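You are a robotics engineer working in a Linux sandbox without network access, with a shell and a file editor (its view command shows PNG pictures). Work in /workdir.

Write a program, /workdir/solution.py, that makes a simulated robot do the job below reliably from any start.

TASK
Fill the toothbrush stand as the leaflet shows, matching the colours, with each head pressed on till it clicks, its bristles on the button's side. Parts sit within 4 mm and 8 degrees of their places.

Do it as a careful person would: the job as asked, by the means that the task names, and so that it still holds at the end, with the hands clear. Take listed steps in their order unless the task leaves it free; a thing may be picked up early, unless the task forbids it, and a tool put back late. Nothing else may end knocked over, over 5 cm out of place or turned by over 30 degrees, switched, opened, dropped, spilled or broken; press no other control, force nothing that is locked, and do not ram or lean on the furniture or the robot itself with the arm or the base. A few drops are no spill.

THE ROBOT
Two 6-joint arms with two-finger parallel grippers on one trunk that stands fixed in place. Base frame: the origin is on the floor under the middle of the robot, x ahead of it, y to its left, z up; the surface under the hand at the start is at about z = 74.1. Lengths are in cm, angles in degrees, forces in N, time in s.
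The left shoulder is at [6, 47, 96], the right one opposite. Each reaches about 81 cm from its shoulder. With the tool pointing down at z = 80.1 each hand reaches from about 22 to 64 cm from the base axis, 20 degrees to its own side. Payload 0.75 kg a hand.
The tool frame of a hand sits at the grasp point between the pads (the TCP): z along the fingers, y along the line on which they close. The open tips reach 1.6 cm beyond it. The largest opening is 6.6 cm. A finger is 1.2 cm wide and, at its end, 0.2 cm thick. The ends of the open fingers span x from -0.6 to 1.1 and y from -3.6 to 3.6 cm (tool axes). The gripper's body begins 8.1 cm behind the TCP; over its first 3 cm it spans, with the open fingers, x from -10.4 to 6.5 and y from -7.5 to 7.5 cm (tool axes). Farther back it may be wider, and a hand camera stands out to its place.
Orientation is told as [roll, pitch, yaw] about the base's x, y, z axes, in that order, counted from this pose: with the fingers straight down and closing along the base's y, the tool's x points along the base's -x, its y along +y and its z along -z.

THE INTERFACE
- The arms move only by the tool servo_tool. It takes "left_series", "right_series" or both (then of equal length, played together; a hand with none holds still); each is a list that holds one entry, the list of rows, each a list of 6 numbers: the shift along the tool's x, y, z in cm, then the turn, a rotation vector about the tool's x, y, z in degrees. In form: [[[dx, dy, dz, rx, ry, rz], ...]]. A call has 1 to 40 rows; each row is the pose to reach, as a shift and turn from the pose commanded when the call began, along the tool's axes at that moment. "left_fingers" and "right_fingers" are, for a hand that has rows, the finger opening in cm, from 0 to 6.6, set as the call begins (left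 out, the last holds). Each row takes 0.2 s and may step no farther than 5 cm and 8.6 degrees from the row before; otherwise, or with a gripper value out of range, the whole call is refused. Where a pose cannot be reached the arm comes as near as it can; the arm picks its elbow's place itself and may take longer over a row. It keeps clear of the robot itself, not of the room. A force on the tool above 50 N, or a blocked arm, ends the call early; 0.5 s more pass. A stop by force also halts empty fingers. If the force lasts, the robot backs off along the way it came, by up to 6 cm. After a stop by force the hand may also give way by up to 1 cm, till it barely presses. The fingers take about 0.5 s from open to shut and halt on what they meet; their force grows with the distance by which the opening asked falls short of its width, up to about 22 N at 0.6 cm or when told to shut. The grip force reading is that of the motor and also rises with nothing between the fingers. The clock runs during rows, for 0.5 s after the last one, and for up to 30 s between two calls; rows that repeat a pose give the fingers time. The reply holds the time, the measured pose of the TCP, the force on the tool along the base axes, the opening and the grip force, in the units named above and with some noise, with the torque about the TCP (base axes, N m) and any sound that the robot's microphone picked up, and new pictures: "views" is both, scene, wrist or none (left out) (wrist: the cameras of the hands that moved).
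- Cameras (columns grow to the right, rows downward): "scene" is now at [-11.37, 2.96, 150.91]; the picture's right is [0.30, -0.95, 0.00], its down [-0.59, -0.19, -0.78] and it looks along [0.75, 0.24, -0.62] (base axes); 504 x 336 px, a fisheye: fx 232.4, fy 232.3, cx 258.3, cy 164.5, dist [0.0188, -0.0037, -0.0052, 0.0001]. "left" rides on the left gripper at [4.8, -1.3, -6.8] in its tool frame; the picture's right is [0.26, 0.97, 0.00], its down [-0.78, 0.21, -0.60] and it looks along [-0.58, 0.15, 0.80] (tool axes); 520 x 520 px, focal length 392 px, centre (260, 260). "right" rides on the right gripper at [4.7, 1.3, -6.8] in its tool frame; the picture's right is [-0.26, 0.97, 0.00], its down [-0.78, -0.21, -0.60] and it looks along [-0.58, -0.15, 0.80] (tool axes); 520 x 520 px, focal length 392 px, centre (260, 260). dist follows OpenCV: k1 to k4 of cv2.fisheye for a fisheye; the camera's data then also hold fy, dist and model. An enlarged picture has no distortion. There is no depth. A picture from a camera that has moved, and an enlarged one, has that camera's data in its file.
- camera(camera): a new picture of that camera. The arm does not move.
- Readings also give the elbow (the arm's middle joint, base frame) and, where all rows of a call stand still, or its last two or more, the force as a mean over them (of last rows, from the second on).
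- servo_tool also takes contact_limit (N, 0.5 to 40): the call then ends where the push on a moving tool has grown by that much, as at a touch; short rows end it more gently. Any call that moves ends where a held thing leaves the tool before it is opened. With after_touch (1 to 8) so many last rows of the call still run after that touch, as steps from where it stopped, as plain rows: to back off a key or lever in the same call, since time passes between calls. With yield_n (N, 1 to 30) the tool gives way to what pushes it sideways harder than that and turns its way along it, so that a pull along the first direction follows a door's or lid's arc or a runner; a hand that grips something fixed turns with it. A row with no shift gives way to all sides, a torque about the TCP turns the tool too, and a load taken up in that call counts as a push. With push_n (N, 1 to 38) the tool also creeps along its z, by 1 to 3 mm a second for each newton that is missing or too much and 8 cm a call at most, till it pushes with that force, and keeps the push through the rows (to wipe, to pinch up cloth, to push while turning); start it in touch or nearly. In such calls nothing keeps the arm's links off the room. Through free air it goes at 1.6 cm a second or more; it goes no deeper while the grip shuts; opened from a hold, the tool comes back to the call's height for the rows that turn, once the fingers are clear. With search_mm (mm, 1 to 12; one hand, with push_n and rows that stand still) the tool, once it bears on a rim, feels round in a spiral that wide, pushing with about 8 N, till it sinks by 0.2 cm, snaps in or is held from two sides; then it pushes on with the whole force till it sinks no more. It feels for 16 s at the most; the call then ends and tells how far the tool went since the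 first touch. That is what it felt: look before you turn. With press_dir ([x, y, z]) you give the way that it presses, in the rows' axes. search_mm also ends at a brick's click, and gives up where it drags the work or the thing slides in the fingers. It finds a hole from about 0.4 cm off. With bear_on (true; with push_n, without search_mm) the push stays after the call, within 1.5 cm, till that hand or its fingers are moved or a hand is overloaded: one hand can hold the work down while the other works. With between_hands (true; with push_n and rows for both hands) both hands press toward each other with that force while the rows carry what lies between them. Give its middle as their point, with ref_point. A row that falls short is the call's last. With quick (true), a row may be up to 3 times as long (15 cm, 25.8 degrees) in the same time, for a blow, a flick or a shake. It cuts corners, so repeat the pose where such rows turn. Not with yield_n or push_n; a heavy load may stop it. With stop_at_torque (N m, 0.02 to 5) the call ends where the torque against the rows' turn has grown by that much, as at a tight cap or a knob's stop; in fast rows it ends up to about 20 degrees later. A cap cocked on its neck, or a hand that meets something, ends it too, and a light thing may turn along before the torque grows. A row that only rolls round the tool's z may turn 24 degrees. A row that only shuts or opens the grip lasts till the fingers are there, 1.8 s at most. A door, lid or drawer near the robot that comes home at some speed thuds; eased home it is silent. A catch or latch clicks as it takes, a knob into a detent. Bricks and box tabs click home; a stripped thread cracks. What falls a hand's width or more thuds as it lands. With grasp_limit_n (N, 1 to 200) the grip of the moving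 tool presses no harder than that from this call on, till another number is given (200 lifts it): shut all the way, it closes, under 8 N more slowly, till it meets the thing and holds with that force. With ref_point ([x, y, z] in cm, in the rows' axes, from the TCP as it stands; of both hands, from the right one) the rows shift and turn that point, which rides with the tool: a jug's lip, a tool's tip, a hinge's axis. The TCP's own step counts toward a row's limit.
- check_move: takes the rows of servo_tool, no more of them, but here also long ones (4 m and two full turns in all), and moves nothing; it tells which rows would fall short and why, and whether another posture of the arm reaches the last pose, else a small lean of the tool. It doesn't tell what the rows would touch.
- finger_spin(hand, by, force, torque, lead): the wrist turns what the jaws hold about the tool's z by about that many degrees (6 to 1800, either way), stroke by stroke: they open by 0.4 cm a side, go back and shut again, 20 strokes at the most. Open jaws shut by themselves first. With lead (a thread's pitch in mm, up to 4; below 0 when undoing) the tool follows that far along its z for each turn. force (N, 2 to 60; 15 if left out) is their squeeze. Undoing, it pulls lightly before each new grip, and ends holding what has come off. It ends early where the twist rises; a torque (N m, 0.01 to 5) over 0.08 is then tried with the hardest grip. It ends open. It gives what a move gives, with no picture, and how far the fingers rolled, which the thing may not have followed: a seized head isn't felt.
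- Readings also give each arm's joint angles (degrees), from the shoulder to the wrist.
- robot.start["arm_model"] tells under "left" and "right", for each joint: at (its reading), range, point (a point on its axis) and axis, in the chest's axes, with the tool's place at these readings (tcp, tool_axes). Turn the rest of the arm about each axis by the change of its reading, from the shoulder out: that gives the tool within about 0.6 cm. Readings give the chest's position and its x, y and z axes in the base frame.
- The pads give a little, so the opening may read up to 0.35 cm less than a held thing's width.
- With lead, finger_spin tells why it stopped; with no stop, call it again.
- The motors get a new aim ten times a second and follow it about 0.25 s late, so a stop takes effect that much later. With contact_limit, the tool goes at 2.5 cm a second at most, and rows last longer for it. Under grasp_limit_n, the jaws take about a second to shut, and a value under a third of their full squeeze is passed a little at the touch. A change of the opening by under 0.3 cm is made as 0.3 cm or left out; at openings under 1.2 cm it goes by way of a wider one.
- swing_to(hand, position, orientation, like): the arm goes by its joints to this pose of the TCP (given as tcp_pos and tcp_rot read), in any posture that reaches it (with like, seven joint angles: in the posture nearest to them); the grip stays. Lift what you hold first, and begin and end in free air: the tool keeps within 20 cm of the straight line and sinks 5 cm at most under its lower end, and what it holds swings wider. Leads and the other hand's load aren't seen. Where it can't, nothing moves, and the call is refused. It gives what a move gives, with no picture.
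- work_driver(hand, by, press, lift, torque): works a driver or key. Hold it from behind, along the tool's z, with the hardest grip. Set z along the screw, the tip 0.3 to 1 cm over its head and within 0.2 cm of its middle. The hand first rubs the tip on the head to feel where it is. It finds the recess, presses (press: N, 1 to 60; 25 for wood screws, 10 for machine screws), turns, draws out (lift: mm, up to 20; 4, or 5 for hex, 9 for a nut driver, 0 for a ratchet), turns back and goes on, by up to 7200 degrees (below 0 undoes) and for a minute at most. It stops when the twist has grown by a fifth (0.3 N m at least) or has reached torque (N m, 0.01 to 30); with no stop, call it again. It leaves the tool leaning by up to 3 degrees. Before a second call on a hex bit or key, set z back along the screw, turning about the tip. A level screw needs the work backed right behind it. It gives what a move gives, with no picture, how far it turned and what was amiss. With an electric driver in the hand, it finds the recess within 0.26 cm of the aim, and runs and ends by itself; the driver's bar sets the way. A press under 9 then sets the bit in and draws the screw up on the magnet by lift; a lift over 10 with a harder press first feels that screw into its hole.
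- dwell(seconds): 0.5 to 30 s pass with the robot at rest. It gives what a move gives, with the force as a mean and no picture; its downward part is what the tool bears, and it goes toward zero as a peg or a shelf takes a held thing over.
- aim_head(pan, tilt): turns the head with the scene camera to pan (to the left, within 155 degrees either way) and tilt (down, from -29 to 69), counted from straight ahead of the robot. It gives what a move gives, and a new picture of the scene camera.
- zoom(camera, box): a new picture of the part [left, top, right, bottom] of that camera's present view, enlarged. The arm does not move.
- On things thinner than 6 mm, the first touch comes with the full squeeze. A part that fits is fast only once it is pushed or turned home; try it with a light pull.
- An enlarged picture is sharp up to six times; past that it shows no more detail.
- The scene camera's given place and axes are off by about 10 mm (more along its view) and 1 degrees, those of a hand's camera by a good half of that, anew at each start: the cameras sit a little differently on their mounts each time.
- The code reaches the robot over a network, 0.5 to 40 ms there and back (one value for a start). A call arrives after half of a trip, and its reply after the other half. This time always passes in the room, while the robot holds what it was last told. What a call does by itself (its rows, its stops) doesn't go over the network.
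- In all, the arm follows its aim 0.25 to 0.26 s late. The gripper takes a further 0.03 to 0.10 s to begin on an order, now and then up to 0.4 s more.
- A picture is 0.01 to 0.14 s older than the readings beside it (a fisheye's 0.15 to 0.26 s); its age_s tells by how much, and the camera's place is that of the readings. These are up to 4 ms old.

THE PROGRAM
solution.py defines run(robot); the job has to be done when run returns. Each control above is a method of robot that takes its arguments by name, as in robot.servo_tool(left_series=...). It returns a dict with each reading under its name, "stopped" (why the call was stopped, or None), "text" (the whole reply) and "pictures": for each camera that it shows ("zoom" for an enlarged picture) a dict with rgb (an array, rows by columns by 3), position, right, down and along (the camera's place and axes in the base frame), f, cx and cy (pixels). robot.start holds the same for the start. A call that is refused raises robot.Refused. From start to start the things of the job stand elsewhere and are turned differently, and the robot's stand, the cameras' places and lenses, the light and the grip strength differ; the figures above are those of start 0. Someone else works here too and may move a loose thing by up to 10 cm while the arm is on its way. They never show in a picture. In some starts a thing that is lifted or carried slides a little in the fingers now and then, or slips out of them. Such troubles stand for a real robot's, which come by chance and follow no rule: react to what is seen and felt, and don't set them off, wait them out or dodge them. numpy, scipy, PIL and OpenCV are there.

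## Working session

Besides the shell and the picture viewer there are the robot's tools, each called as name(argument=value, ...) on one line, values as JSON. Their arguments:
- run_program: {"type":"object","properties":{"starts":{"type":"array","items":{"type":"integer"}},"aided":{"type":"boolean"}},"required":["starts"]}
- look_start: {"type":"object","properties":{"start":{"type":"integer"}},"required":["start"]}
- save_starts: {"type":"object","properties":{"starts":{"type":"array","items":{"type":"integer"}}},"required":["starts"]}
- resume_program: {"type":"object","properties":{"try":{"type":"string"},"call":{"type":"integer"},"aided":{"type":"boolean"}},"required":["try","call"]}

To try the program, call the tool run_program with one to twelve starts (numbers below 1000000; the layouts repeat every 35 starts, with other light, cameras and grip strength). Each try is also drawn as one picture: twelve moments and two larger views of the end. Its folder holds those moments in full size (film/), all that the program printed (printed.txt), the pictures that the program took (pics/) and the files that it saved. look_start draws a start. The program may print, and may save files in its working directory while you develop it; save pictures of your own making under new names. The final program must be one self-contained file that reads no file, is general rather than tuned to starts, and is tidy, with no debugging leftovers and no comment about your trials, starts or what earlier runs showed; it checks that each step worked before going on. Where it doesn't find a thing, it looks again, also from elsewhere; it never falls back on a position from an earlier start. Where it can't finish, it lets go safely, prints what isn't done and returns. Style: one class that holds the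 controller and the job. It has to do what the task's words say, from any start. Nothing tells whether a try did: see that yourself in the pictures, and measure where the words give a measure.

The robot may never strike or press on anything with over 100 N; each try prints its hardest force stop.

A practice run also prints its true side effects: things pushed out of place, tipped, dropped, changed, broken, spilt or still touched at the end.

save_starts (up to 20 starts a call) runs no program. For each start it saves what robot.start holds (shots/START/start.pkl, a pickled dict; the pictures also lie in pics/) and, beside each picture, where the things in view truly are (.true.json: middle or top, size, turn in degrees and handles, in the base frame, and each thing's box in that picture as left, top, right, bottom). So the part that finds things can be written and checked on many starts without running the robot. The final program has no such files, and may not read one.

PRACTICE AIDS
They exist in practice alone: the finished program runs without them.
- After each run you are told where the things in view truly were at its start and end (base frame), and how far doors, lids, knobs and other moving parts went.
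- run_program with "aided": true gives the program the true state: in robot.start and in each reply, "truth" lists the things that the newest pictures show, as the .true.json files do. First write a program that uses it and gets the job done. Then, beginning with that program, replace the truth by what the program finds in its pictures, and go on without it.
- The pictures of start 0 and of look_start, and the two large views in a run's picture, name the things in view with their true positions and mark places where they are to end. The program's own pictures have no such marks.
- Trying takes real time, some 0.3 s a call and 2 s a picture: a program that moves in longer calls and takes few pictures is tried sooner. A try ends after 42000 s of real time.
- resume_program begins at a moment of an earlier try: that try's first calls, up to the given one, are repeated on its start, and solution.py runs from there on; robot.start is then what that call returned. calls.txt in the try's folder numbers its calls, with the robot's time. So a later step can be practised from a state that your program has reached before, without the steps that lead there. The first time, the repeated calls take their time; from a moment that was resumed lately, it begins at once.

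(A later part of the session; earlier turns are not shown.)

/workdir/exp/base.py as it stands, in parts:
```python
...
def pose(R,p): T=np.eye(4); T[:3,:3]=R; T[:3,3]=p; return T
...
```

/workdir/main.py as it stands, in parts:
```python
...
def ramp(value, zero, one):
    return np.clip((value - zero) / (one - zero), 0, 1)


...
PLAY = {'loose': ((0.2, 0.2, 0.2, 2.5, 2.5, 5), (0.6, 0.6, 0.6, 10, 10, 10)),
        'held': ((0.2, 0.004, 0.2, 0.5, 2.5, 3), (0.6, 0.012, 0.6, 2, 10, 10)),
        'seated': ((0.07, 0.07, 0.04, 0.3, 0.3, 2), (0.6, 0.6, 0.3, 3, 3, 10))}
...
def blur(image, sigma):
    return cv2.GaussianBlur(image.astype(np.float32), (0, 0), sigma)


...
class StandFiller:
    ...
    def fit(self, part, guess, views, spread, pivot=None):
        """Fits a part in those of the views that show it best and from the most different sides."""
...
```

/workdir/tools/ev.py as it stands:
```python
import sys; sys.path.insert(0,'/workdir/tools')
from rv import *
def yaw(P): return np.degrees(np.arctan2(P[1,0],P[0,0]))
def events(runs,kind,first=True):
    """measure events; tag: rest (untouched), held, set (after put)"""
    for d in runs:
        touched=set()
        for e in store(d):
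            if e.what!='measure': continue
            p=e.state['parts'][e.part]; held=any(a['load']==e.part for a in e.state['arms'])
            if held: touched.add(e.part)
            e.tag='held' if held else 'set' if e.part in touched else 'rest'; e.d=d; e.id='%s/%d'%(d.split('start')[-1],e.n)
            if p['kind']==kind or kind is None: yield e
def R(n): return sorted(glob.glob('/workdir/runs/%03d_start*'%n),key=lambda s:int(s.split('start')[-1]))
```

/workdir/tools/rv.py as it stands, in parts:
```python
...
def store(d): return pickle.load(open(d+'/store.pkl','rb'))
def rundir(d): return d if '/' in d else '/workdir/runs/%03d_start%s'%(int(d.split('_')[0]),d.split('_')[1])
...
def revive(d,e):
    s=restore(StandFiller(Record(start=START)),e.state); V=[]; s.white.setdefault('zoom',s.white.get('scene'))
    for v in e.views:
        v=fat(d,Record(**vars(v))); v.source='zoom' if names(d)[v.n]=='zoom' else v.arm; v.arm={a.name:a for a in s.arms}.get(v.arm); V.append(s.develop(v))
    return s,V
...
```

View /tmp/a.png

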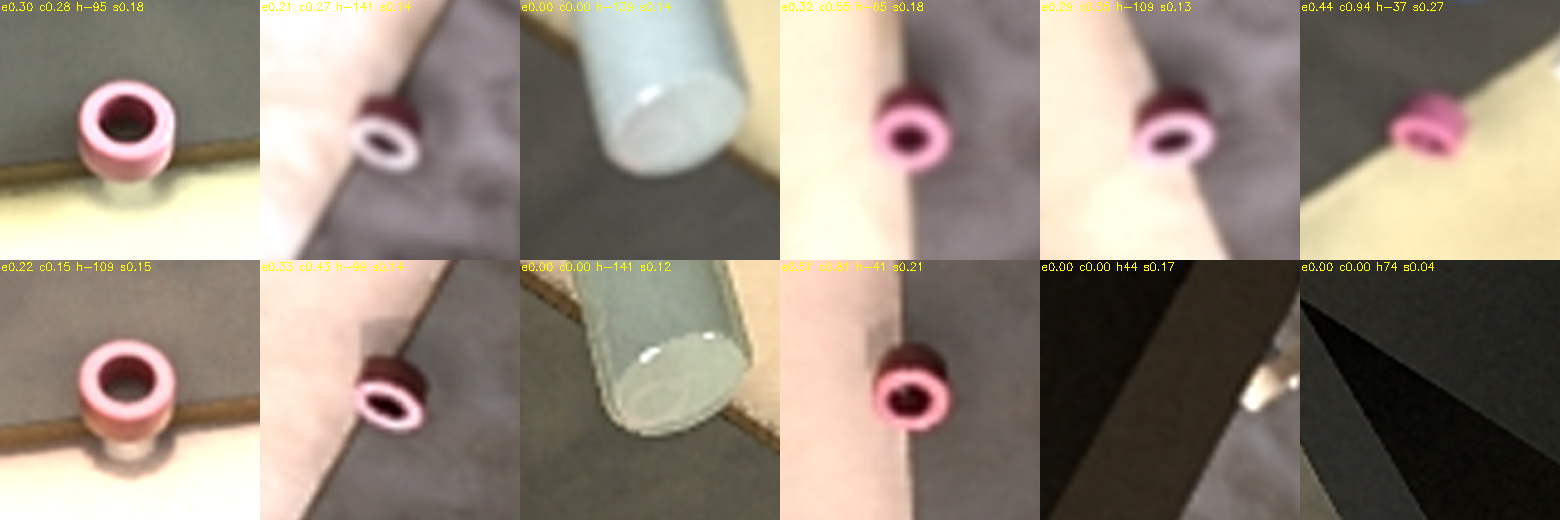

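```bash
cd /workdir; export OMP_NUM_THREADS=1 OPENBLAS_NUM_THREADS=1; cat > tools/hl.py <<'E'
import sys,collections; sys.path.insert(0,'/workdir/tools')
from ev import *
VAR=[None,(240,254,1.0),(240,254,1.1),(225,255,1.12)]
def dev(s,v,o):
    raw=blur(v.rgb,.6); c=raw/s.white.get(v.source,1)
    v.colours=c if o is None else np.float32(c+ramp(raw,o[0],o[1])*(o[2]*c.max(2,keepdims=True)-c))
D=collections.defaultdict(list)
for r in sys.argv[1:]:
    d=rundir(r); S=store(d)
    s0,_=revive(d,[e for e in S if e.what=='carry'][0]); _,V=revive(d,[e for e in S if e.what=='detect'][0]); V=V[:1]+V[-8:]
    res=[]
    for o in VAR:
        for v in V: dev(s0,v,o)
        res.append([s0.fit(p,p.pose,V,(.15,.15,.15,3,3,5)) for p in s0.parts])
    for i,p in enumerate(s0.parts): D['far '+(p.name if p.kind=='ring' else p.kind)].append([(x[i].match,norm(x[i].pose[:3,3]-res[0][i].pose[:3,3])) for x in res])
    for e in [e for e in S if e.what=='measure' and e.fit is not None][::3]:
        s,V=revive(d,e); p=s.parts[e.part]; row=[]
        for o in VAR:
            for v in V: dev(s,v,o)
            row.append(s.fit(p,e.fit.pose,V,PLAY[e.args[0] if e.args else 'loose'][0],e.args[1] if len(e.args)>1 else None))
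        D['near '+(p.name if p.kind=='ring' else p.kind)].append([(f.match,norm(f.pose[:3,3]-row[0].pose[:3,3])) for f in row])
for k in sorted(D):
    v=np.array(D[k]); print('%17s'%k,'%3d'%len(v),'mean',v[...,0].mean(0),'min',v[...,0].min(0),'moved',v[...,1].max(0)[1:])
E
python3 tools/hl.py 26_29 28_134 28_60 23_80 > /tmp/o1.txt & python3 tools/hl.py 23_42 26_24 28_116 23_71 > /tmp/o2.txt; wait; cat /tmp/o1.txt; echo; cat /tmp/o2.txt
```

```text
    far blue ring   4 mean [0.57 0.57 0.57 0.57] min [0.54 0.54 0.54 0.54] moved [0. 0. 0.]
        far cover  16 mean [0.4 0.4 0.4 0.4] min [0.29 0.29 0.29 0.29] moved [0.01 0.02 0.02]
        far floss   4 mean [0.51 0.51 0.51 0.51] min [0.39 0.38 0.37 0.37] moved [0.01 0.02 0.02]
   far green ring   4 mean [0.59 0.59 0.59 0.59] min [0.53 0.53 0.53 0.53] moved [0. 0. 0.]
       far handle  16 mean [0.55 0.55 0.55 0.55] min [0.46 0.46 0.46 0.46] moved [0.01 0.02 0.02]
         far head  16 mean [0.49 0.49 0.49 0.49] min [0.43 0.44 0.44 0.44] moved [0.01 0.01 0.01]
          far mug   4 mean [0.57 0.57 0.57 0.56] min [0.46 0.46 0.46 0.46] moved [0.   0.   0.01]
    far pink ring   4 mean [0.53 0.53 0.53 0.53] min [0.45 0.45 0.45 0.45] moved [0. 0. 0.]
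        far timer   4 mean [0.57 0.57 0.57 0.57] min [0.49 0.49 0.49 0.49] moved [0. 0. 0.]
         far tube   4 mean [0.52 0.52 0.52 0.52] min [0.47 0.47 0.46 0.46] moved [0.   0.   0.02]
  far yellow ring   4 mean [0.55 0.55 0.55 0.55] min [0.45 0.46 0.45 0.46] moved [0.   0.   0.01]
   near blue ring   8 mean [0.59 0.59 0.59 0.59] min [0.41 0.41 0.41 0.41] moved [0. 0. 0.]
       near cover  36 mean [0.5 0.5 0.5 0.5] min [0.35 0.37 0.37 0.38] moved [0.01 0.02 0.02]
       near floss  12 mean [0.57 0.57 0.57 0.57] min [0.44 0.44 0.44 0.44] moved [0.   0.01 0.01]
  near green ring  10 mean [0.58 0.58 0.58 0.58] min [0.44 0.44 0.44 0.44] moved [0.   0.   0.01]
      near handle  74 mean [0.59 0.59 0.59 0.59] min [0.41 0.41 0.41 0.41] moved [0.   0.01 0.01]
        near head  33 mean [0.6 0.6 0.6 0.6] min [0.41 0.44 0.43 0.43] moved [0.   0.01 0.01]
         near mug   8 mean [0.49 0.49 0.49 0.49] min [0.39 0.39 0.39 0.39] moved [0.   0.   0.01]
   near pink ring   8 mean [0.59 0.59 0.59 0.59] min [0.46 0.46 0.46 0.46] moved [0. 0. 0.]
       near timer   8 mean [0.6 0.6 0.6 0.6] min [0.5 0.5 0.5 0.5] moved [0. 0. 0.]
        near tube   8 mean [0.51 0.51 0.51 0.51] min [0.33 0.33 0.33 0.33] moved [0.   0.01 0.01]
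 near yellow ring   8 mean [0.57 0.57 0.57 0.57] min [0.48 0.48 0.48 0.48] moved [0. 0. 0.]Traceback (most recent call last):
  File "/workdir/tools/hl.py", line 14, in <module>
    res.append([s0.fit(p,p.pose,V,(.15,.15,.15,3,3,5)) for p in s0.parts])
                ~~~~~~^^^^^^^^^^^^^^^^^^^^^^^^^^^^^^^^
  File "/workdir/main.py", line 1098, in fit
    axis = apply(guess, np.outer(np.linspace(0.1, 1, 5), UP * part.shape.height))
  File "/workdir/main.py", line 63, in apply
    return points @ np.swapaxes(pose[..., :3, :3], -1, -2) + pose[..., None, :3, 3]
                                ~~~~^^^^^^^^^^^^^
TypeError: 'NoneType' object is not subscriptable
```

```bash
cd /workdir; ls; wc -l src/*; cat make.sh; cat tools/hl.py; cat tools/ed.py
```

```text
data
exp
main.py
make.sh
pics
runs
shots
solution.py
src
start0
tools
   206 src/a_geometry.py
   147 src/b_shapes.py
   286 src/c_vision.py
   216 src/d_motion.py
   219 src/e_look.py
   169 src/f_find.py
   164 src/g_plan.py
   251 src/h_handle.py
   160 src/i_job.py
    94 src/z_dev.py
     2 src/zz_full.py
    14 src/zz_press.py
    10 src/zz_res.py
    13 src/zz_stuck.py
  1951 total
#!/bin/bash
cd /workdir; cat src/[a-y]_*.py > main.py
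if [ -n "$1" ]; then cat main.py src/z_dev.py src/zz_$1.py > solution.py; else cp main.py solution.py; fi
python3 -c "import solution"
import sys,collections; sys.path.insert(0,'/workdir/tools')
from ev import *
VAR=[None,(240,254,1.0),(240,254,1.1),(225,255,1.12)]
def dev(s,v,o):
    raw=blur(v.rgb,.6); c=raw/s.white.get(v.source,1)
    v.colours=c if o is None else np.float32(c+ramp(raw,o[0],o[1])*(o[2]*c.max(2,keepdims=True)-c))
D=collections.defaultdict(list)
for r in sys.argv[1:]:
    d=rundir(r); S=store(d)
    s0,_=revive(d,[e for e in S if e.what=='carry'][0]); _,V=revive(d,[e for e in S if e.what=='detect'][0]); V=V[:1]+V[-8:]
    res=[]
    for o in VAR:
        for v in V: dev(s0,v,o)
        res.append([s0.fit(p,p.pose,V,(.15,.15,.15,3,3,5)) for p in s0.parts])
    for i,p in enumerate(s0.parts): D['far '+(p.name if p.kind=='ring' else p.kind)].append([(x[i].match,norm(x[i].pose[:3,3]-res[0][i].pose[:3,3])) for x in res])
    for e in [e for e in S if e.what=='measure' and e.fit is not None][::3]:
        s,V=revive(d,e); p=s.parts[e.part]; row=[]
        for o in VAR:
            for v in V: dev(s,v,o)
            row.append(s.fit(p,e.fit.pose,V,PLAY[e.args[0] if e.args else 'loose'][0],e.args[1] if len(e.args)>1 else None))
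        D['near '+(p.name if p.kind=='ring' else p.kind)].append([(f.match,norm(f.pose[:3,3]-row[0].pose[:3,3])) for f in row])
for k in sorted(D):
    v=np.array(D[k]); print('%17s'%k,'%3d'%len(v),'mean',v[...,0].mean(0),'min',v[...,0].min(0),'moved',v[...,1].max(0)[1:])
def sub(p,*pairs):
    p='/workdir/src/'+[f for f in __import__('os').listdir('/workdir/src') if f.startswith(p+'_') or f==p+'.py'][0] if '/' not in p else p
    s=open(p).read()
    for a,b in zip(pairs[::2],pairs[1::2]):
        if isinstance(a,tuple):
            assert s.count(a[0])==1,(p,a,s.count(a[0])); i=s.index(a[0]); j=s.index(a[1],i+1) if a[1] else len(s); s=s[:i]+b+s[j:]
        else:
            assert s.count(a)==1,(p,a,s.count(a)); s=s.replace(a,b)
    open(p,'w').write(s)
```

```bash
cd /workdir; cat src/a_*.py src/b_*.py src/c_*.py
```

```text
"""Fills the toothbrush stand as its leaflet shows.

The stand's eight holes serve as a target to calibrate both arms and all cameras.  Each part
is found by its colours, located by fitting its outline in several pictures, carried along a
planned path (by way of the mat where it needs another grip or the other hand), measured
again in the fingers, set into its place and checked there.

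Lengths are in cm, angles in degrees.  A pose is a 4 x 4 matrix.  A part's z runs up its axis
from its foot; the button of a handle and the bristles of a head point along its -x.  The
stand's origin is the middle of its top, with x to its back and y to its left.
"""
import heapq
import itertools
from contextlib import suppress
from types import SimpleNamespace as Record

import cv2
import numpy as np
from numpy.linalg import inv, norm
from scipy.optimize import least_squares
from scipy.spatial import ConvexHull
from scipy.spatial.transform import Rotation

X, Y, Z = 0, 1, 2
UP = np.array([0.0, 0.0, 1.0])


# ---------------------------------------------------------------------------- geometry

def shift(*place):
    """The pose(s) that shift by a vector, or by x, y and z."""
    place = np.stack(np.broadcast_arrays(*place), -1) if len(place) == 3 else np.asarray(place[0])
    pose = np.tile(np.eye(4), place.shape[:-1] + (1, 1))
    pose[..., :3, 3] = place
    return pose


def turn(axis, degrees):
    """The pose(s) that turn about a coordinate axis."""
    angle, i, j = np.radians(degrees), (axis + 1) % 3, (axis + 2) % 3
    pose = np.tile(np.eye(4), np.shape(angle) + (1, 1))
    pose[..., i, i] = pose[..., j, j] = np.cos(angle)
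    pose[..., j, i], pose[..., i, j] = np.sin(angle), -np.sin(angle)
    return pose


def twist(step):
    """The pose of a shift and a rotation vector."""
    pose = shift(step[:3])
    pose[:3, :3] = Rotation.from_rotvec(step[3:6], degrees=True).as_matrix()
    return pose


def untwist(pose):
    return np.r_[pose[:3, 3], Rotation.from_matrix(pose[:3, :3]).as_rotvec(degrees=True)]


def apply(pose, points):
    """A point, or a list of points, carried by each of the poses."""
    points = np.asarray(points, float)
    if points.ndim == 1:
        return pose[..., :3, :3] @ points + pose[..., :3, 3]
    return points @ np.swapaxes(pose[..., :3, :3], -1, -2) + pose[..., None, :3, 3]


def unit(vector):
    return vector / (norm(vector, axis=-1, keepdims=True) + 1e-12)


def angle_between(a, b):
    return np.degrees(np.arccos(np.clip((unit(a) * unit(b)).sum(-1), -1, 1)))


def ramp(value, zero, one):
    return np.clip((value - zero) / (one - zero), 0, 1)


def eased(rows):
    """A column of shares from 0 to 1 that ease in and out, in steps of 1 / rows at most."""
    return (1 - np.cos(np.linspace(0, np.pi, int(1.6 * rows) + 3)[1:, None])) / 2


def grid(*values):
    """All combinations of the values, one to a row."""
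    return np.array(list(itertools.product(*values)), float)


def joined(rows, *names):
    """A record of named arrays, each put together from one column of the rows."""
    return Record(**{name: np.concatenate(column) for name, column in zip(names, zip(*rows))})


def solid(*points):
    """The convex hull of the points, as planes and a bounding ball."""
    points = np.vstack(points)
    middle = (points.min(0) + points.max(0)) / 2
    planes = np.unique(ConvexHull(points).equations.round(4), axis=0)
    return Record(planes=planes, middle=middle, radius=norm(points - middle, axis=1).max())


def placed(solids, pose):
    back = inv(pose)
    return [Record(planes=s.planes @ back, middle=apply(pose, s.middle), radius=s.radius) for s in solids]


def gap(solids, points, limit):
    """How far each point is from the nearest solid, up to its limit."""
    limit = np.broadcast_to(limit, points.shape[:-1]).ravel()
    flat = points.reshape(-1, 3)
    least, square = limit.astype(float), (flat ** 2).sum(1)
    for s in solids:
        near = np.flatnonzero(square - flat @ (2 * s.middle) + s.middle @ s.middle < (s.radius + limit) ** 2)
        if len(near):
            least[near] = np.minimum(least[near], (s.planes[:, :3] @ flat[near].T + s.planes[:, 3:]).max(0))
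    return least.reshape(points.shape[:-1])


def hidden(solids, eye, points, grow):
    """Which points the solids, grown by a margin, hide from the eye."""
    covered, away = np.zeros(len(points), bool), np.array([s.middle for s in solids]).reshape(-1, 3) - eye
    radii = np.array([s.radius + 2 * abs(grow) for s in solids])
    in_line = (away @ unit(points - eye).T) ** 2 > ((away ** 2).sum(1) - radii ** 2)[:, None]
    for n in np.flatnonzero(in_line.any(1)):
        at_eye = (solids[n].planes @ np.r_[eye, 1] - grow)[:, None]
        fall = solids[n].planes[:, :3] @ (eye - points[in_line[n]]).T + 1e-9
        covered[in_line[n]] |= np.where(fall > 0, at_eye / fall, 0).max(0) < np.where(fall < 0, at_eye / fall, 1).min(0)
    return covered


# ---------------------------------------------------------------------------- the arms

SHOULDER = np.array([6.0, -47.0, 96.0])
UPPER_ARM, FOREARM, HAND = np.array([5.955, 0.0, 30.0]), 30.0, 19.98
JOINT_RANGE = np.array([[-100, -70, 20, -165, 8, -168], [125, 68, 160, 165, 122, 168]], float)
WIDEST, FINGERTIP, TIP_SPAN = 6.6, 1.6, (-0.6, 1.1)


def links(sign, joints):
    """Poses of the upper arm, the forearm and the tool, seen from the shoulder."""
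    q = np.moveaxis(joints, -1, 0)
    upper = turn(Z, sign * q[0]) @ turn(Y, q[1])
    fore = upper @ shift(UPPER_ARM) @ turn(Y, q[2])
    tool = fore @ shift(0, 0, FOREARM) @ turn(Z, sign * q[3]) @ turn(Y, q[4]) @ turn(Z, sign * q[5])
    return upper, fore, tool @ shift(0, 0, HAND)


def solve_joints(sign, tool):
    """Joints for tool pose(s) seen from the shoulder; out of reach, the elbow comes out of range."""
    wrist = tool[..., :3, 3] - HAND * tool[..., :3, 2]
    upper, kink = norm(UPPER_ARM), np.arctan2(UPPER_ARM[X], UPPER_ARM[Z])
    bend = np.arccos(np.clip(((wrist ** 2).sum(-1) - upper ** 2 - FOREARM ** 2) / (2 * upper * FOREARM), -1, 1))
    lean = np.arctan2(np.hypot(wrist[..., X], wrist[..., Y]), wrist[..., Z])
    lean = lean - np.arctan2(FOREARM * np.sin(bend), upper + FOREARM * np.cos(bend))
    swing = np.arctan2(wrist[..., Y], wrist[..., X])
    rest = turn(Y, -np.degrees(lean + bend)) @ turn(Z, -np.degrees(swing)) @ tool
    return np.degrees(np.stack([
        sign * swing, lean - kink, bend + kink, sign * np.arctan2(rest[..., 1, 2], rest[..., 0, 2]),
        np.arccos(np.clip(rest[..., 2, 2], -1, 1)), sign * np.arctan2(rest[..., 2, 1], -rest[..., 2, 0])], -1))


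def joint_room(joints):
    """Degrees left to the nearest end of a joint's range."""
    return np.minimum(joints - JOINT_RANGE[0], JOINT_RANGE[1] - joints).min(-1)


def joint_lead(joints):
    """By how much each joint's command has to lead it, for friction and sag, as it turns back and forth."""
    forearm = abs(np.sin(np.radians(joints[1] + joints[2])))
    whole = max(0.62 * np.sin(np.radians(joints[1] + 11)) + 0.38 * forearm, 0)
    return np.array([[-0.17, -0.23 - 2.3 * whole, -0.15 - 0.7 * forearm, -0.25, -0.3, -0.15],
                     [0.17, 0.12 - 0.67 * whole, 0.0, 0.3, 0.18, 0.22]])


def hand_balls(opening):
    """Balls (x, y, z, radius) in tool axes that fill the gripper, those of the fingers first."""
    balls = []
    for z in (1.48, 1.0, 0.4, -0.3, -1.2, -2.3, -3.8, -5.8):
        back, front = (np.interp(z, (-5, FINGERTIP), edge) for edge in zip((-2.6, 2.9), TIP_SPAN))
        radius = np.interp(z, (-5, -2, 0, FINGERTIP), (1.3, 0.75, 0.35, 0.1))
        balls += list(grid(np.linspace(back + radius, front - radius, 3), np.array([-1, 1]) * (opening / 2 + radius), [z], [radius]))
    rail = grid((-1.9, 1.2), np.linspace(-6.3, 6.3, 6), [-8.9], [2.1])
    cameras = np.vstack([grid([5.1], (-1.5, 1.5), [-8.4], [1.9]), grid((-9.4, -5.5), [0], [-11.8], [3.4])])
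    return np.vstack([balls, rail, cameras, grid([-0.6], [0], (-12.5, -16, -20), [4.2])])


def between_pads(hold):
    """A part's pose against the tool once the pads have centred it, and the pivot on it where they touch."""
    axis = unit(hold[:3, 2] * (1, 0, 1))
    height = (0.5 * FINGERTIP * UP - hold[:3, 3]) @ hold[:3, 2]
    touch = shift(apply(hold, height * UP) * (1, 0, 1))
    squared = twist(np.r_[0, 0, 0, np.degrees(np.cross(hold[:3, 2], axis))]) @ shift(-hold[:3, 3]) @ hold
    hold = touch @ squared @ shift(-height * UP)
    return hold, inv(hold) @ touch @ turn(Y, np.degrees(np.arctan2(axis[X], axis[Z])))


FINGER_BALLS = 48
FINGERS = [[solid(grid((-.6, .6), (.1 * y, .25 * y), [FINGERTIP]), grid((-2.6, 2.9), (y, 2.5 * y), (-5, -7.5)))]
           for y in (-1, 1)]
HAND_BODY = [solid(grid((-3.3, 2.6), (-7.5, 7.5), (-10.3, -7.8))), solid(grid((-11.6, -3), (-2.3, 2.3), (-14, -9.5))),
             solid(grid((-4.2, 2.5), (-3.5, 3.5), (-22, -10)))]
HAND_CAMERA = [solid(grid((2.5, 6.5), (-2.8, 2.8), (-9.6, -7.2)))]
LIMB = [solid(grid((-3, 3), (-3.5, 3.5), (-2, 32)))]
LIMB_BALLS = grid([0], [0], np.arange(0, 30, 4.0), [4.0])
TRUNK = [solid(grid((-25, 18), (-65, 65), (0, 83))), solid(grid((-25, -4), (-15, 15), (0, 125)))] + [
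    solid(apply(shift(SHOULDER * (1, sign, 1)) @ turn(Z, np.arange(0, 360, 30)), grid([12], [0], (-15, -2))).reshape(-1, 3))
    for sign in (-1, 1)]


# ---------------------------------------------------------------------------- the things

# x, y and radius of the stand's holes: the front row, then the back row, each from the left.
HOLES = np.array([[-2.95, 9.6, 1.54], [-2.95, 3.2, 1.54], [-2.95, -3.2, 1.54], [-2.95, -9.6, 1.54],
                  [2.95, 9.6, 1.69], [2.95, 3.2, 1.93], [2.95, -3.2, 1.53], [2.95, -9.6, 2.53]])
STAND_X, STAND_Y, STAND_HEIGHT, HOLE_DEPTH, MAT_THICKNESS = (-6.0, 6.5), (-13.25, 13.25), 2.7, 2.18, 0.8
TABLE_HEIGHT, MAT_COLOUR = 74.1, np.array([0.97, 0.988, 1.042])


def hole_rims(grow=0.0):
    """32 points round each hole of a stand of unit size."""
    circle = turn(Z, np.arange(32) * 360 / 32)[:, :3, 0]
    return (HOLES[:, None] * (1, 1, 0) + (HOLES[:, None, 2:] + grow) * circle).reshape(-1, 3)


# Each kind of part at unit size, as turned bodies.  A body lists, from its foot up, a height, a
# radius (or half-widths along x and y) and the colour up to the next entry.
SIDEWAYS = turn(Y, -90)
BODIES = {
    'tube': [(np.eye(4), [(0, 0, 'red'), (0, 1.5, 'red'), (0.15, 1.59, 'red'), (2.4, 1.59, 'red'), (2.4, 1.49, 'white'),
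                          (4.5, (1.46, 1.58), 'white'), (8.5, (1.06, 1.86), 'white'), (10.5, (0.68, 2.04), 'white'),
                          (11.8, (0.26, 2.16), 'white'), (12.8, (0.08, 2.21), 'white'), (12.8, 0, None)])],
    'floss': [(np.eye(4), [(0, 0, 'teal'), (0, 1.79, 'teal'), (0.05, 1.83, 'teal'), (3.5, 1.83, 'white'),
                           (4.53, 1.83, 'white'), (4.77, 1.52, 'white'), (4.77, 0, None)])],
    'timer': [(np.eye(4), [(0, 0, 'purple'), (0, 1.34, 'purple'), (0.08, 1.42, 'purple'), (1.1, 1.42, 'purple'),
                           (1.1, 1.28, 'glass'), (6.9, 1.28, 'purple'), (6.9, 1.42, 'purple'), (7.92, 1.42, 'purple'),
                           (8.0, 1.34, 'purple'), (8.0, 0, None)])],
    'mug': [(np.eye(4), [(0, 0, 'orange'), (0, 2.33, 'orange'), (0.15, 2.39, 'orange'), (2.2, 2.39, 'orange'),
                         (7.5, 2.76, 'orange'), (7.5, 2.55, 'orange'), (0.4, 2.2, 'orange'), (0.4, 0, None)])],
    'handle': [(np.eye(4), [(0, 0, 'tint'), (0, 1.26, 'tint'), (0.2, 1.445, 'tint'), (10.6, 1.445, 'tint'),
                            (10.6, 1.18, 'white'), (11.6, 1.18, 'white'), (12.0, 0.95, 'white'), (12.0, 0.52, 'white'),
                            (12.8, 0.52, 'white'), (12.96, 0.4, 'white'), (12.96, 0.21, 'metal'), (14.6, 0.21, 'metal'),
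                            (14.8, 0.12, 'metal'), (14.8, 0, None)]),
               (shift(0, 0, 8.78) @ SIDEWAYS, [(1.45, 0, 'button'), (1.45, 0.53, 'button'), (1.48, 0.53, 'button'),
                                               (1.48, 0, None)])],
    'ring': [(np.eye(4), [(0.45, 0.56, 'tint'), (0, 0.56, 'tint'), (0, 0.89, 'tint'), (0.89, 0.89, 'tint'),
                          (0.89, 0.56, 'tint'), (0.45, 0.56, None)])],
    'head': [(np.eye(4), [(0, 0, 'white'), (0, 0.75, 'white'), (0.87, 0.75, 'white'), (4.9, 0.37, 'white'),
                          (5.8, 0.39, 'white'), (5.8, 0, None)]),
             (shift(0, 0, 6.22) @ SIDEWAYS, [(-0.325, 0, 'white'), (-0.325, 0.59, 'white'), (0.18, 0.59, 'white'),
                                             (0.18, 0.555, 'bristle'), (0.94, 0.555, 'bristle'), (0.94, 0, None)])],
    'cover': [(np.eye(4), [(0.8, 1.27, 'cuff'), (0, 1.27, 'cuff'), (0, 1.48, 'cuff'), (0.79, 1.48, 'clear'),
                           (0.84, 1.45, 'clear'), (9.4, 1.45, 'clear'), (9.6, 1.3, 'clear'), (9.6, 0, None)])],
}
SPLIT_HEIGHTS = {'handle': (10.6, 12.0, 12.96), 'tube': (2.4,)}

# The colour by which a kind is looked for, places (x, z) inside that colour, and the radius of its patch.
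TELLTALES = {'handle': ('tint', [(0, 1.5), (0, 5), (0, 9)], 1.4), 'mug': ('orange', [(0, 2), (0, 5.5)], 2.4),
             'timer': ('purple', [(0, 0.6), (0, 7.4)], 1.2), 'floss': ('teal', [(0, 1.3)], 1.6),
             'tube': ('red', [(0, 0.8)], 1.4), 'head': ('bristle', [(-0.6, 6.24)], 0.5),
             'cover': ('haze', [(0, 1.2), (0, 3.6), (0, 6), (0, 8.4)], 1.4), 'ring': ('tint', [(0, 0.45)], 0.9)}


def turned_body(pose, sections, size):
    """The mesh of a turned body: its rings of corners, its edges and points of its surface."""
    circle = turn(Z, np.arange(32) * 360 / 32)[:, :3, 0]
    rings = np.array([size * apply(pose, circle * np.r_[np.broadcast_to(r, 2) + 1e-3, 0] + z * UP) for z, r, _ in sections])
    onward, colours = np.roll(rings, -1, 1), [colour for _, _, colour in sections]
    middles = (rings + onward) / 2
    normals = unit(np.cross(onward[:-1] - rings[1:], onward[1:] - rings[:-1]))
    slopes, edges, faces = unit(np.diff(middles, axis=0)), [], []
    for i, band in enumerate(np.diff(rings, axis=0)):
        count = int(norm(band[0]) / 0.3) + 1
        for share in (np.arange(count) + 0.5) / count:
            edges.append((rings[i] + share * band, band / count, onward[i] - rings[i], np.roll(normals[i], 1, 0), normals[i],
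                          [colours[i]] * 32, [colours[i]] * 32))
            area = norm(band, axis=1) / count * norm((onward - rings)[i:i + 2].mean(0), axis=1)
            faces.append((middles[i] + share * (middles[i + 1] - middles[i]), normals[i], area, [colours[i]] * 32))
        if i:
            edges.append((middles[i], onward[i] - rings[i], slopes[i - 1] + slopes[i], normals[i - 1], normals[i],
                          [colours[i - 1]] * 32, [colours[i]] * 32))
    return rings, edges, faces


def make_shape(kind, tint, size, squash=np.eye(4)):
    """What the program knows of a part: its edges and surface to see it, solids and balls to keep it clear."""
    edges, faces, solids, corners = [], [], [], []
    for pose, sections in BODIES[kind]:
        sections = [(z, r, tint if colour == 'tint' else colour) for z, r, colour in sections]
< truncated lines 288-383 >
...):
    """The image's values at pixel places given as an array of at least two dimensions."""
    places = pixels.reshape(-1, pixels.shape[-2], 2).astype(np.float32)
    values = cv2.remap(image, places, None, cv2.INTER_LINEAR, borderMode=cv2.BORDER_REPLICATE)
    return values.reshape(pixels.shape[:-1] + image.shape[2:])


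def blur(image, sigma):
    return cv2.GaussianBlur(image.astype(np.float32), (0, 0), sigma)


def match_stand(view, height):
    """The likeness, pose and size of the best match for the stand with its top at that height."""
    step = 0.4
    xs, ys = np.arange(15, 85, step), np.arange(-55, 55, step)
    level = project(view, grid(xs, ys, [height])).reshape(len(xs), len(ys), 2)
    image = sample(np.log(blur(view.rgb.mean(2), 2) + 20), level)
    span = np.arange(-42, 43) * step
    around, best = grid(span, span, [0]), (-1,)
    for yaw, size in itertools.product(np.arange(-40, 41, 2.0), np.arange(0.85, 1.16, 0.03)):
        local = apply(turn(Z, -yaw), around)[:, :2] / size
        outside = (np.abs(local - (np.mean(STAND_X), 0)) - (np.ptp(STAND_X) / 2, STAND_Y[1])).max(1)
        hole = (norm(local[:, None] - HOLES[:, :2], axis=2) < HOLES[:, 2]).any(1)
        pattern = np.where(outside < 0, 1 - 0.8 * hole, 0)
        pattern = np.where(outside < 1, pattern - pattern[outside < 1].mean(), 0)
        match = cv2.filter2D(image, -1, (pattern / np.abs(pattern).sum()).reshape(len(span), -1))
        i, j = np.unravel_index(match.argmax(), match.shape)
        if match[i, j] > best[0]:
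            best = match[i, j], shift(xs[i], ys[j], height) @ turn(Z, yaw), size
    return best


def sight_holes(view, pose, reach):
    """The camera's pose against the stand of unit size, from the rims of its holes.

    The search begins within reach pixels of the given pose.  Gives the pose and a matrix that
    weighs departures from it, or None where too little of the rims is seen.
    """
    rims, grey = hole_rims(), view.rgb.mean(2)
    soft, moves, best = np.log(blur(grey, 1.5) + 20), grid(*[np.arange(-reach, reach + 1, 3)] * 2)[:, None], (-1,)
    for roll, closer in itertools.product(np.linspace(-1, 1, 5) * reach / 12, np.linspace(-1, 1, 3) * reach / 50):
        guess = pose @ twist([0, 0, closer, 0, 0, roll])
        outer, inner = (sample(soft, project(view, hole_rims(g)[::2], guess) + moves) for g in (0.5, -0.5))
        score = np.clip(outer - inner, -0.3, 0.3).mean(1)
        if score.max() > best[0]:
            best = score.max(), guess, moves[score.argmax()]
    _, pose, move = best
    wanted = project(view, rims, pose) + move
    pose = pose @ twist(least_squares(
        lambda x: np.r_[0.05 * (project(view, rims, pose @ twist(x)) - wanted).ravel(), x[:3]], np.zeros(6)).x)
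    light, rows = blur((grey / 255) ** 2.2, 0.6), np.arange(len(rims))
    for width in (8, 5, 3, 2):
        pixels = project(view, rims, pose)
        loops = pixels.reshape(len(HOLES), -1, 2)
        normal = unit((np.roll(loops, 1, 1) - np.roll(loops, -1, 1)).reshape(-1, 2)[:, ::-1] * (1, -1))
        steps = np.arange(-width - 1, width + 1.1, 0.5)
        line = sample(light, pixels[:, None] + steps[:, None] * normal[:, None])
        rise = line[:, 4:] - line[:, :-4]
        k = np.clip(rise.argmax(1), 1, rise.shape[1] - 2)
        before, peak, after = (rise[rows, k + i] for i in (-1, 0, 1))
        offset = steps[k + 2] + np.clip((before - after) / (before - 2 * peak + after - 1e-9), -2, 2) / 4
        edge = pixels + normal * offset[:, None]
        good = (peak > 0.12 * line[rows, k + 4]) & in_frame(view, edge, 3)
        if good.sum() < 100:
            return None
        fit = least_squares(lambda x: ((project(view, rims, pose @ twist(x)) - edge) * normal).sum(1)[good] + x[6],
                            np.zeros(7), loss='cauchy', f_scale=width / 6)
        pose = pose @ twist(fit.x)
    if (np.abs(fit.fun) < 0.6).sum() < 130:
        return None
    spread = 0.04 * inv(fit.jac.T @ fit.jac)[:6, :6] + np.diag([0.02] * 3 + [0.03] * 3) ** 2
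    return Record(pose=pose, weight=np.linalg.cholesky(inv(spread)).T)


# Hue, its half-range and the saturation from which a colour counts.
HUES = {'red': (3, 14, 0.38), 'orange': (22, 11, 0.48), 'yellow': (48, 10, 0.45), 'green': (120, 20, 0.25),
        'teal': (178, 18, 0.24), 'blue': (-141, 12, 0.36), 'purple': (-96, 17, 0.24), 'pink': (-33, 24, 0.22)}


def likeness(rgb, colour):
    """How well white-balanced pixels match a colour, from 0 to 1."""
    red, green, blue = np.moveaxis(rgb, -1, 0)
    value = np.maximum(np.maximum(red, green), blue) + 8
    a, b = (red - (green + blue) / 2) / value, 0.866 * (green - blue) / value
    saturation, cyan, cool = np.hypot(a, b), 0.707 * (b - a), -0.707 * (a + b)
    if colour in HUES:
        hue, spread, least = HUES[colour]
        off = np.abs((np.degrees(np.arctan2(b, a)) - hue + 180) % 360 - 180)
        return ramp(off, 1.9 * spread, spread) * ramp(saturation, 0.55 * least, least)
    if colour == 'bristle':
        return ramp(cyan, 0.015, 0.045) * ramp(cool, -0.03, 0.08) * ramp(saturation, 0.5, 0.4)
    pale = ramp(saturation, 0.33, 0.22) * ramp(value, 40, 75)
    haze = pale * ramp(cyan, 0, 0.022) * ramp(cool, -0.04, 0.03)
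    return haze if colour == 'haze' else (pale + haze) / 2 if colour in ('clear', 'cuff') else pale


def likenesses(rgb, colours):
    """The same for rows of pixels that each have their own colour."""
    match = np.zeros(rgb.shape[:-1])
    for colour in np.unique(colours):
        match[colours == colour] = likeness(rgb[colours == colour], colour)
    return match


def exposed(shape, pose, view, points, blockers):
    """Which points of a part the part itself leaves in sight, and which of these the view shows.

    A blocker that only touches the part at a point doesn't hide that point.
    """
    eye, world = view.pose[:3, 3], apply(pose, points)
    bare = ~hidden(shape.solids, apply(inv(pose), eye), points, -0.03)
    covered = hidden(view.robot, eye, world, 0.12) | hidden(blockers, eye, world + 0.4 * unit(eye - world), 0.12)
    return bare, bare & in_frame(view, project(view, world), 3) & ~covered


def outline(shape, pose, view, blockers):
    """The contours and colour seams that a part shows in a view, each with the colour on its inner side."""
    edges, axes = shape.edges, pose[:3, :3].T
    toward = apply(inv(pose), view.pose[:3, 3]) - edges.at
    facing, next_facing = ((normal * toward).sum(1) > 0 for normal in (edges.normal, edges.next_normal))
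    contour = (facing != next_facing) & edges.convex
    i = np.flatnonzero(contour | (facing & next_facing & edges.seam))
    bare, shown = exposed(shape, pose, view, edges.at[i], blockers)
    i = i[shown]
    points = apply(pose, edges.at[i])
    pixels = project(view, points)
    tangent = project(view, points + edges.along[i] @ axes) - pixels
    outward = np.where(contour[i, None], edges.normal[i] + edges.next_normal[i], edges.across[i]) @ axes
    normal = unit(tangent[:, ::-1] * (1, -1))
    normal *= np.sign(((project(view, points + 0.05 * outward) - pixels) * normal).sum(1))[:, None]
    return Record(points=points, pixels=pixels, normal=normal, weight=np.minimum(norm(tangent, axis=1) / 3, 1),
                  colour=np.where(facing[i], edges.colour[i], edges.next_colour[i]), share=len(i) / max(bare.sum(), 1))


def edge_marks(view, line, scale, reach):
    """The likeliest edges across an outline within reach: their offsets in cm and their merits."""
    step = max(1.0, 0.04 * scale)
    count = int(reach * scale / step) + 5
    places = line.pixels[:, None] + np.arange(-count, count + 1)[:, None] * step * line.normal[:, None]
    aside = 1.3 * step * line.normal[:, None, ::-1] * (1, -1)
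    left, middle, right = (sample(view.colours, places + k * aside) for k in (-1, 0, 1))
    rgb = (left + middle + right) / 3

    def contrast(change):
        return 1.45 * norm(change - 0.6 * change.mean(-1, keepdims=True), axis=-1)

    light = rgb ** 1.5
    rise = contrast(light[:, 2:] - light[:, :-2])
    before, peak, after = rise[:, :-2], rise[:, 1:-1], rise[:, 2:]
    strength = contrast(np.log((rgb[:, 3:-1] + 15) / (rgb[:, 1:-3] + 15)))
    skew = contrast(np.log((left + 15) / (right + 15)))[:, 2:-2]
    match, vivid = likenesses(rgb, line.colour), np.isin(line.colour, list(HUES))[:, None]
    inner, outer = match[:, :-4], match[:, 4:]
    merit = (peak > before) * (peak >= after) * strength ** 2 / (strength ** 2 + 0.05 * strength + 0.04 ** 2 + skew ** 2)
    merit *= np.where(vivid, (0.2 + 0.8 * inner) * (1 - 0.6 * outer), (0.4 + 0.6 * inner) * (1 - 0.15 * outer))
    offset = (np.arange(2 - count, count - 1) + np.clip((before - after) / (before - 2 * peak + after - 1e-6) / 2, -1, 1))
    best = np.argsort(-merit, axis=1)[:, :5]
    return np.take_along_axis(offset, best, 1) * step / scale, np.take_along_axis(merit, best, 1)


def gather_marks(shape, pose, pivot, views, blockers, reach):
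    """The edge marks of all views, with how the outline follows a twist about the pivot and a shift of each view."""
    columns, pivot = [], pose @ pivot
    for n, view in enumerate(views):
        line = outline(shape, pose, view, blockers)
        if len(line.points) < 4:
            continue
        scale = view.f / np.median((line.points - view.pose[:3, 3]) @ view.pose[:3, 2])
        slope = np.c_[line.normal, ((view.centre - line.pixels) / view.f * line.normal).sum(1)] @ view.pose[:3, :3].T
        follow = np.zeros((len(slope), 6 + 2 * len(views)))
        follow[:, :3], follow[:, 6 + 2 * n:8 + 2 * n] = slope @ pivot[:3, :3], line.normal
        follow[:, 3:6] = np.radians(np.cross(line.points - pivot[:3, 3], slope) @ pivot[:3, :3])
        columns.append((follow, *edge_marks(view, line, scale, reach), line.weight,
                        np.full(len(slope), np.hypot(0.6 / scale, 0.035)), [line.share]))
    return joined(columns, 'follow', 'offset', 'merit', 'weight', 'noise', 'share') if columns else None


def colour_match(shape, pose, views, blockers):
    """The share of a part's surface in sight that has the colour it should."""
    faces, matched, total = shape.faces, 0, 1e-9
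    for view in views:
        facing = (unit(apply(inv(pose), view.pose[:3, 3]) - faces.at) * faces.normal).sum(1)
        i = np.flatnonzero(facing > 0.4)
        i = i[::len(i) // 120 + 1]
        i = i[exposed(shape, pose, view, faces.at[i], blockers)[1]]
        if len(i):
            rgb = sample(view.colours, project(view, apply(pose, faces.at[i])))
            weight = faces.area[i] * facing[i] * np.where(np.isin(faces.colour[i], [*HUES, 'bristle']), 4, 1)
            matched, total = matched + weight @ likenesses(rgb, faces.colour[i]), total + weight.sum()
    return matched / total


def fit_part(shape, guess, views, blockers, spread, pivot=None):
    """The pose near the guess in which a part's outline best meets the edges in the views.

    spread tells how far off the guess may be, along and about the axes of the pivot, a pose on the part.
    The result has the pose, how well edges and colours agree (0 to 1), how many whole outlines
    were in sight, and what doubt is left (as spread).
    """
    pivot = shift(UP * shape.height / 2) if pivot is None else pivot
    distances = [norm(view.pose[:3, 3] - guess[:3, 3]) for view in views]
    spread = np.r_[spread, np.repeat(0.015 + 0.0007 * np.array(distances), 2)]
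    lever = max(norm(shape.corners - pivot[:3, 3], axis=1).max() * spread[3:5].max(), shape.radius * spread[5])
    reach = min(2 * np.hypot(spread[:3].max(), np.radians(lever)), 2.2)
    pose, random = guess, np.random.default_rng(0)
    for scope, tries in ((reach, 400), (max(reach / 2.5, 0.25), 40), (0.2, 1)):
        marks = gather_marks(shape, pose, pivot, views, blockers, scope)
        if marks is None:
            return Record(pose=guess, edges=0.0, colours=0.0, seen=0.0, evidence=0.0, doubt=spread[:6])
        so_far = np.r_[untwist(inv(guess @ pivot) @ pose @ pivot), np.zeros(2 * len(views))]

        def agreement(steps, slack):
            misses = marks.offset - (steps @ marks.follow.T)[..., None]
            merit = marks.merit * np.exp(-0.5 * (misses / np.hypot(marks.noise, slack)[:, None]) ** 2)
            return misses, merit, merit.max(2) @ marks.weight - 0.7 * (((steps + so_far) / spread) ** 2).sum(1)

        steps = random.normal(0, spread * min(scope / reach, 1), (tries, len(spread)))
        steps[0] = steps[:, 6:] = 0
        steps = steps[np.argsort(-agreement(steps, scope / 6)[2])[:12]]
        for slack in scope * np.array([0.2, 0.15, 0.1, 0.07, 0.04, 0, 0]):
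            misses, merit, _ = agreement(steps, slack)
            pull = merit ** 3 + 1e-30
            weighted = (0.4 * merit.max(2) * marks.weight / (marks.noise ** 2 + slack ** 2))[:, None] * marks.follow.T
            stiffness = weighted @ marks.follow + np.diag(spread ** -2)
            force = weighted @ ((pull * misses).sum(2) / pull.sum(2))[..., None] - ((steps + so_far) / spread ** 2)[..., None]
            steps = steps + np.linalg.solve(stiffness, force)[..., 0]
        _, merit, score = agreement(steps, 0)
        best = score.argmax()
        pose = pose @ pivot @ twist(steps[best]) @ inv(pivot)
    edges = merit[best].max(1) @ marks.weight / marks.weight.sum()
    return Record(pose=pose, edges=edges, evidence=(edges - 0.25) * marks.weight.sum(), seen=marks.share.sum(),
                  colours=colour_match(shape, pose, views, blockers), doubt=np.sqrt(np.diag(inv(stiffness[best])))[:6])


def middle_run(flags, start):
    """The first and last index of the run of true flags round start."""
    breaks = np.r_[-1, np.flatnonzero(~flags), len(flags)]
    return breaks[breaks < start].max() + 1, breaks[breaks > start].min() - 1


def feature_points(views):
    """Points in space where distinct features of the views meet."""
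    sift, matcher, points = cv2.SIFT_create(600), cv2.BFMatcher(), [np.zeros((0, 3))]
    features = [sift.detectAndCompute(cv2.cvtColor(view.rgb, cv2.COLOR_RGB2GRAY), None) for view in views]
    for (a, (keys_a, traits_a)), (b, (keys_b, traits_b)) in itertools.combinations(zip(views, features), 2):
        base = b.pose[:3, 3] - a.pose[:3, 3]
        if min(len(keys_a), len(keys_b)) < 2 or not 7 < norm(base) < 40:
            continue
        pairs = [m for m, rival in matcher.knnMatch(traits_a, traits_b, k=2) if m.distance < 0.8 * rival.distance]
        if pairs:
            ray_a = unit(rays(a, [keys_a[m.queryIdx].pt for m in pairs]))
            ray_b = unit(rays(b, [keys_b[m.trainIdx].pt for m in pairs]))
            across = np.cross(ray_a, ray_b)
            depth = (np.cross(base, ray_b) * across).sum(1) / ((across ** 2).sum(1) + 1e-9)
            good = (np.abs(unit(across) @ base) < 0.12) & (norm(across, axis=1) > 0.15) & (depth > 10)
            points.append((a.pose[:3, 3] + depth[:, None] * ray_a)[good])
    return np.vstack(points)
```

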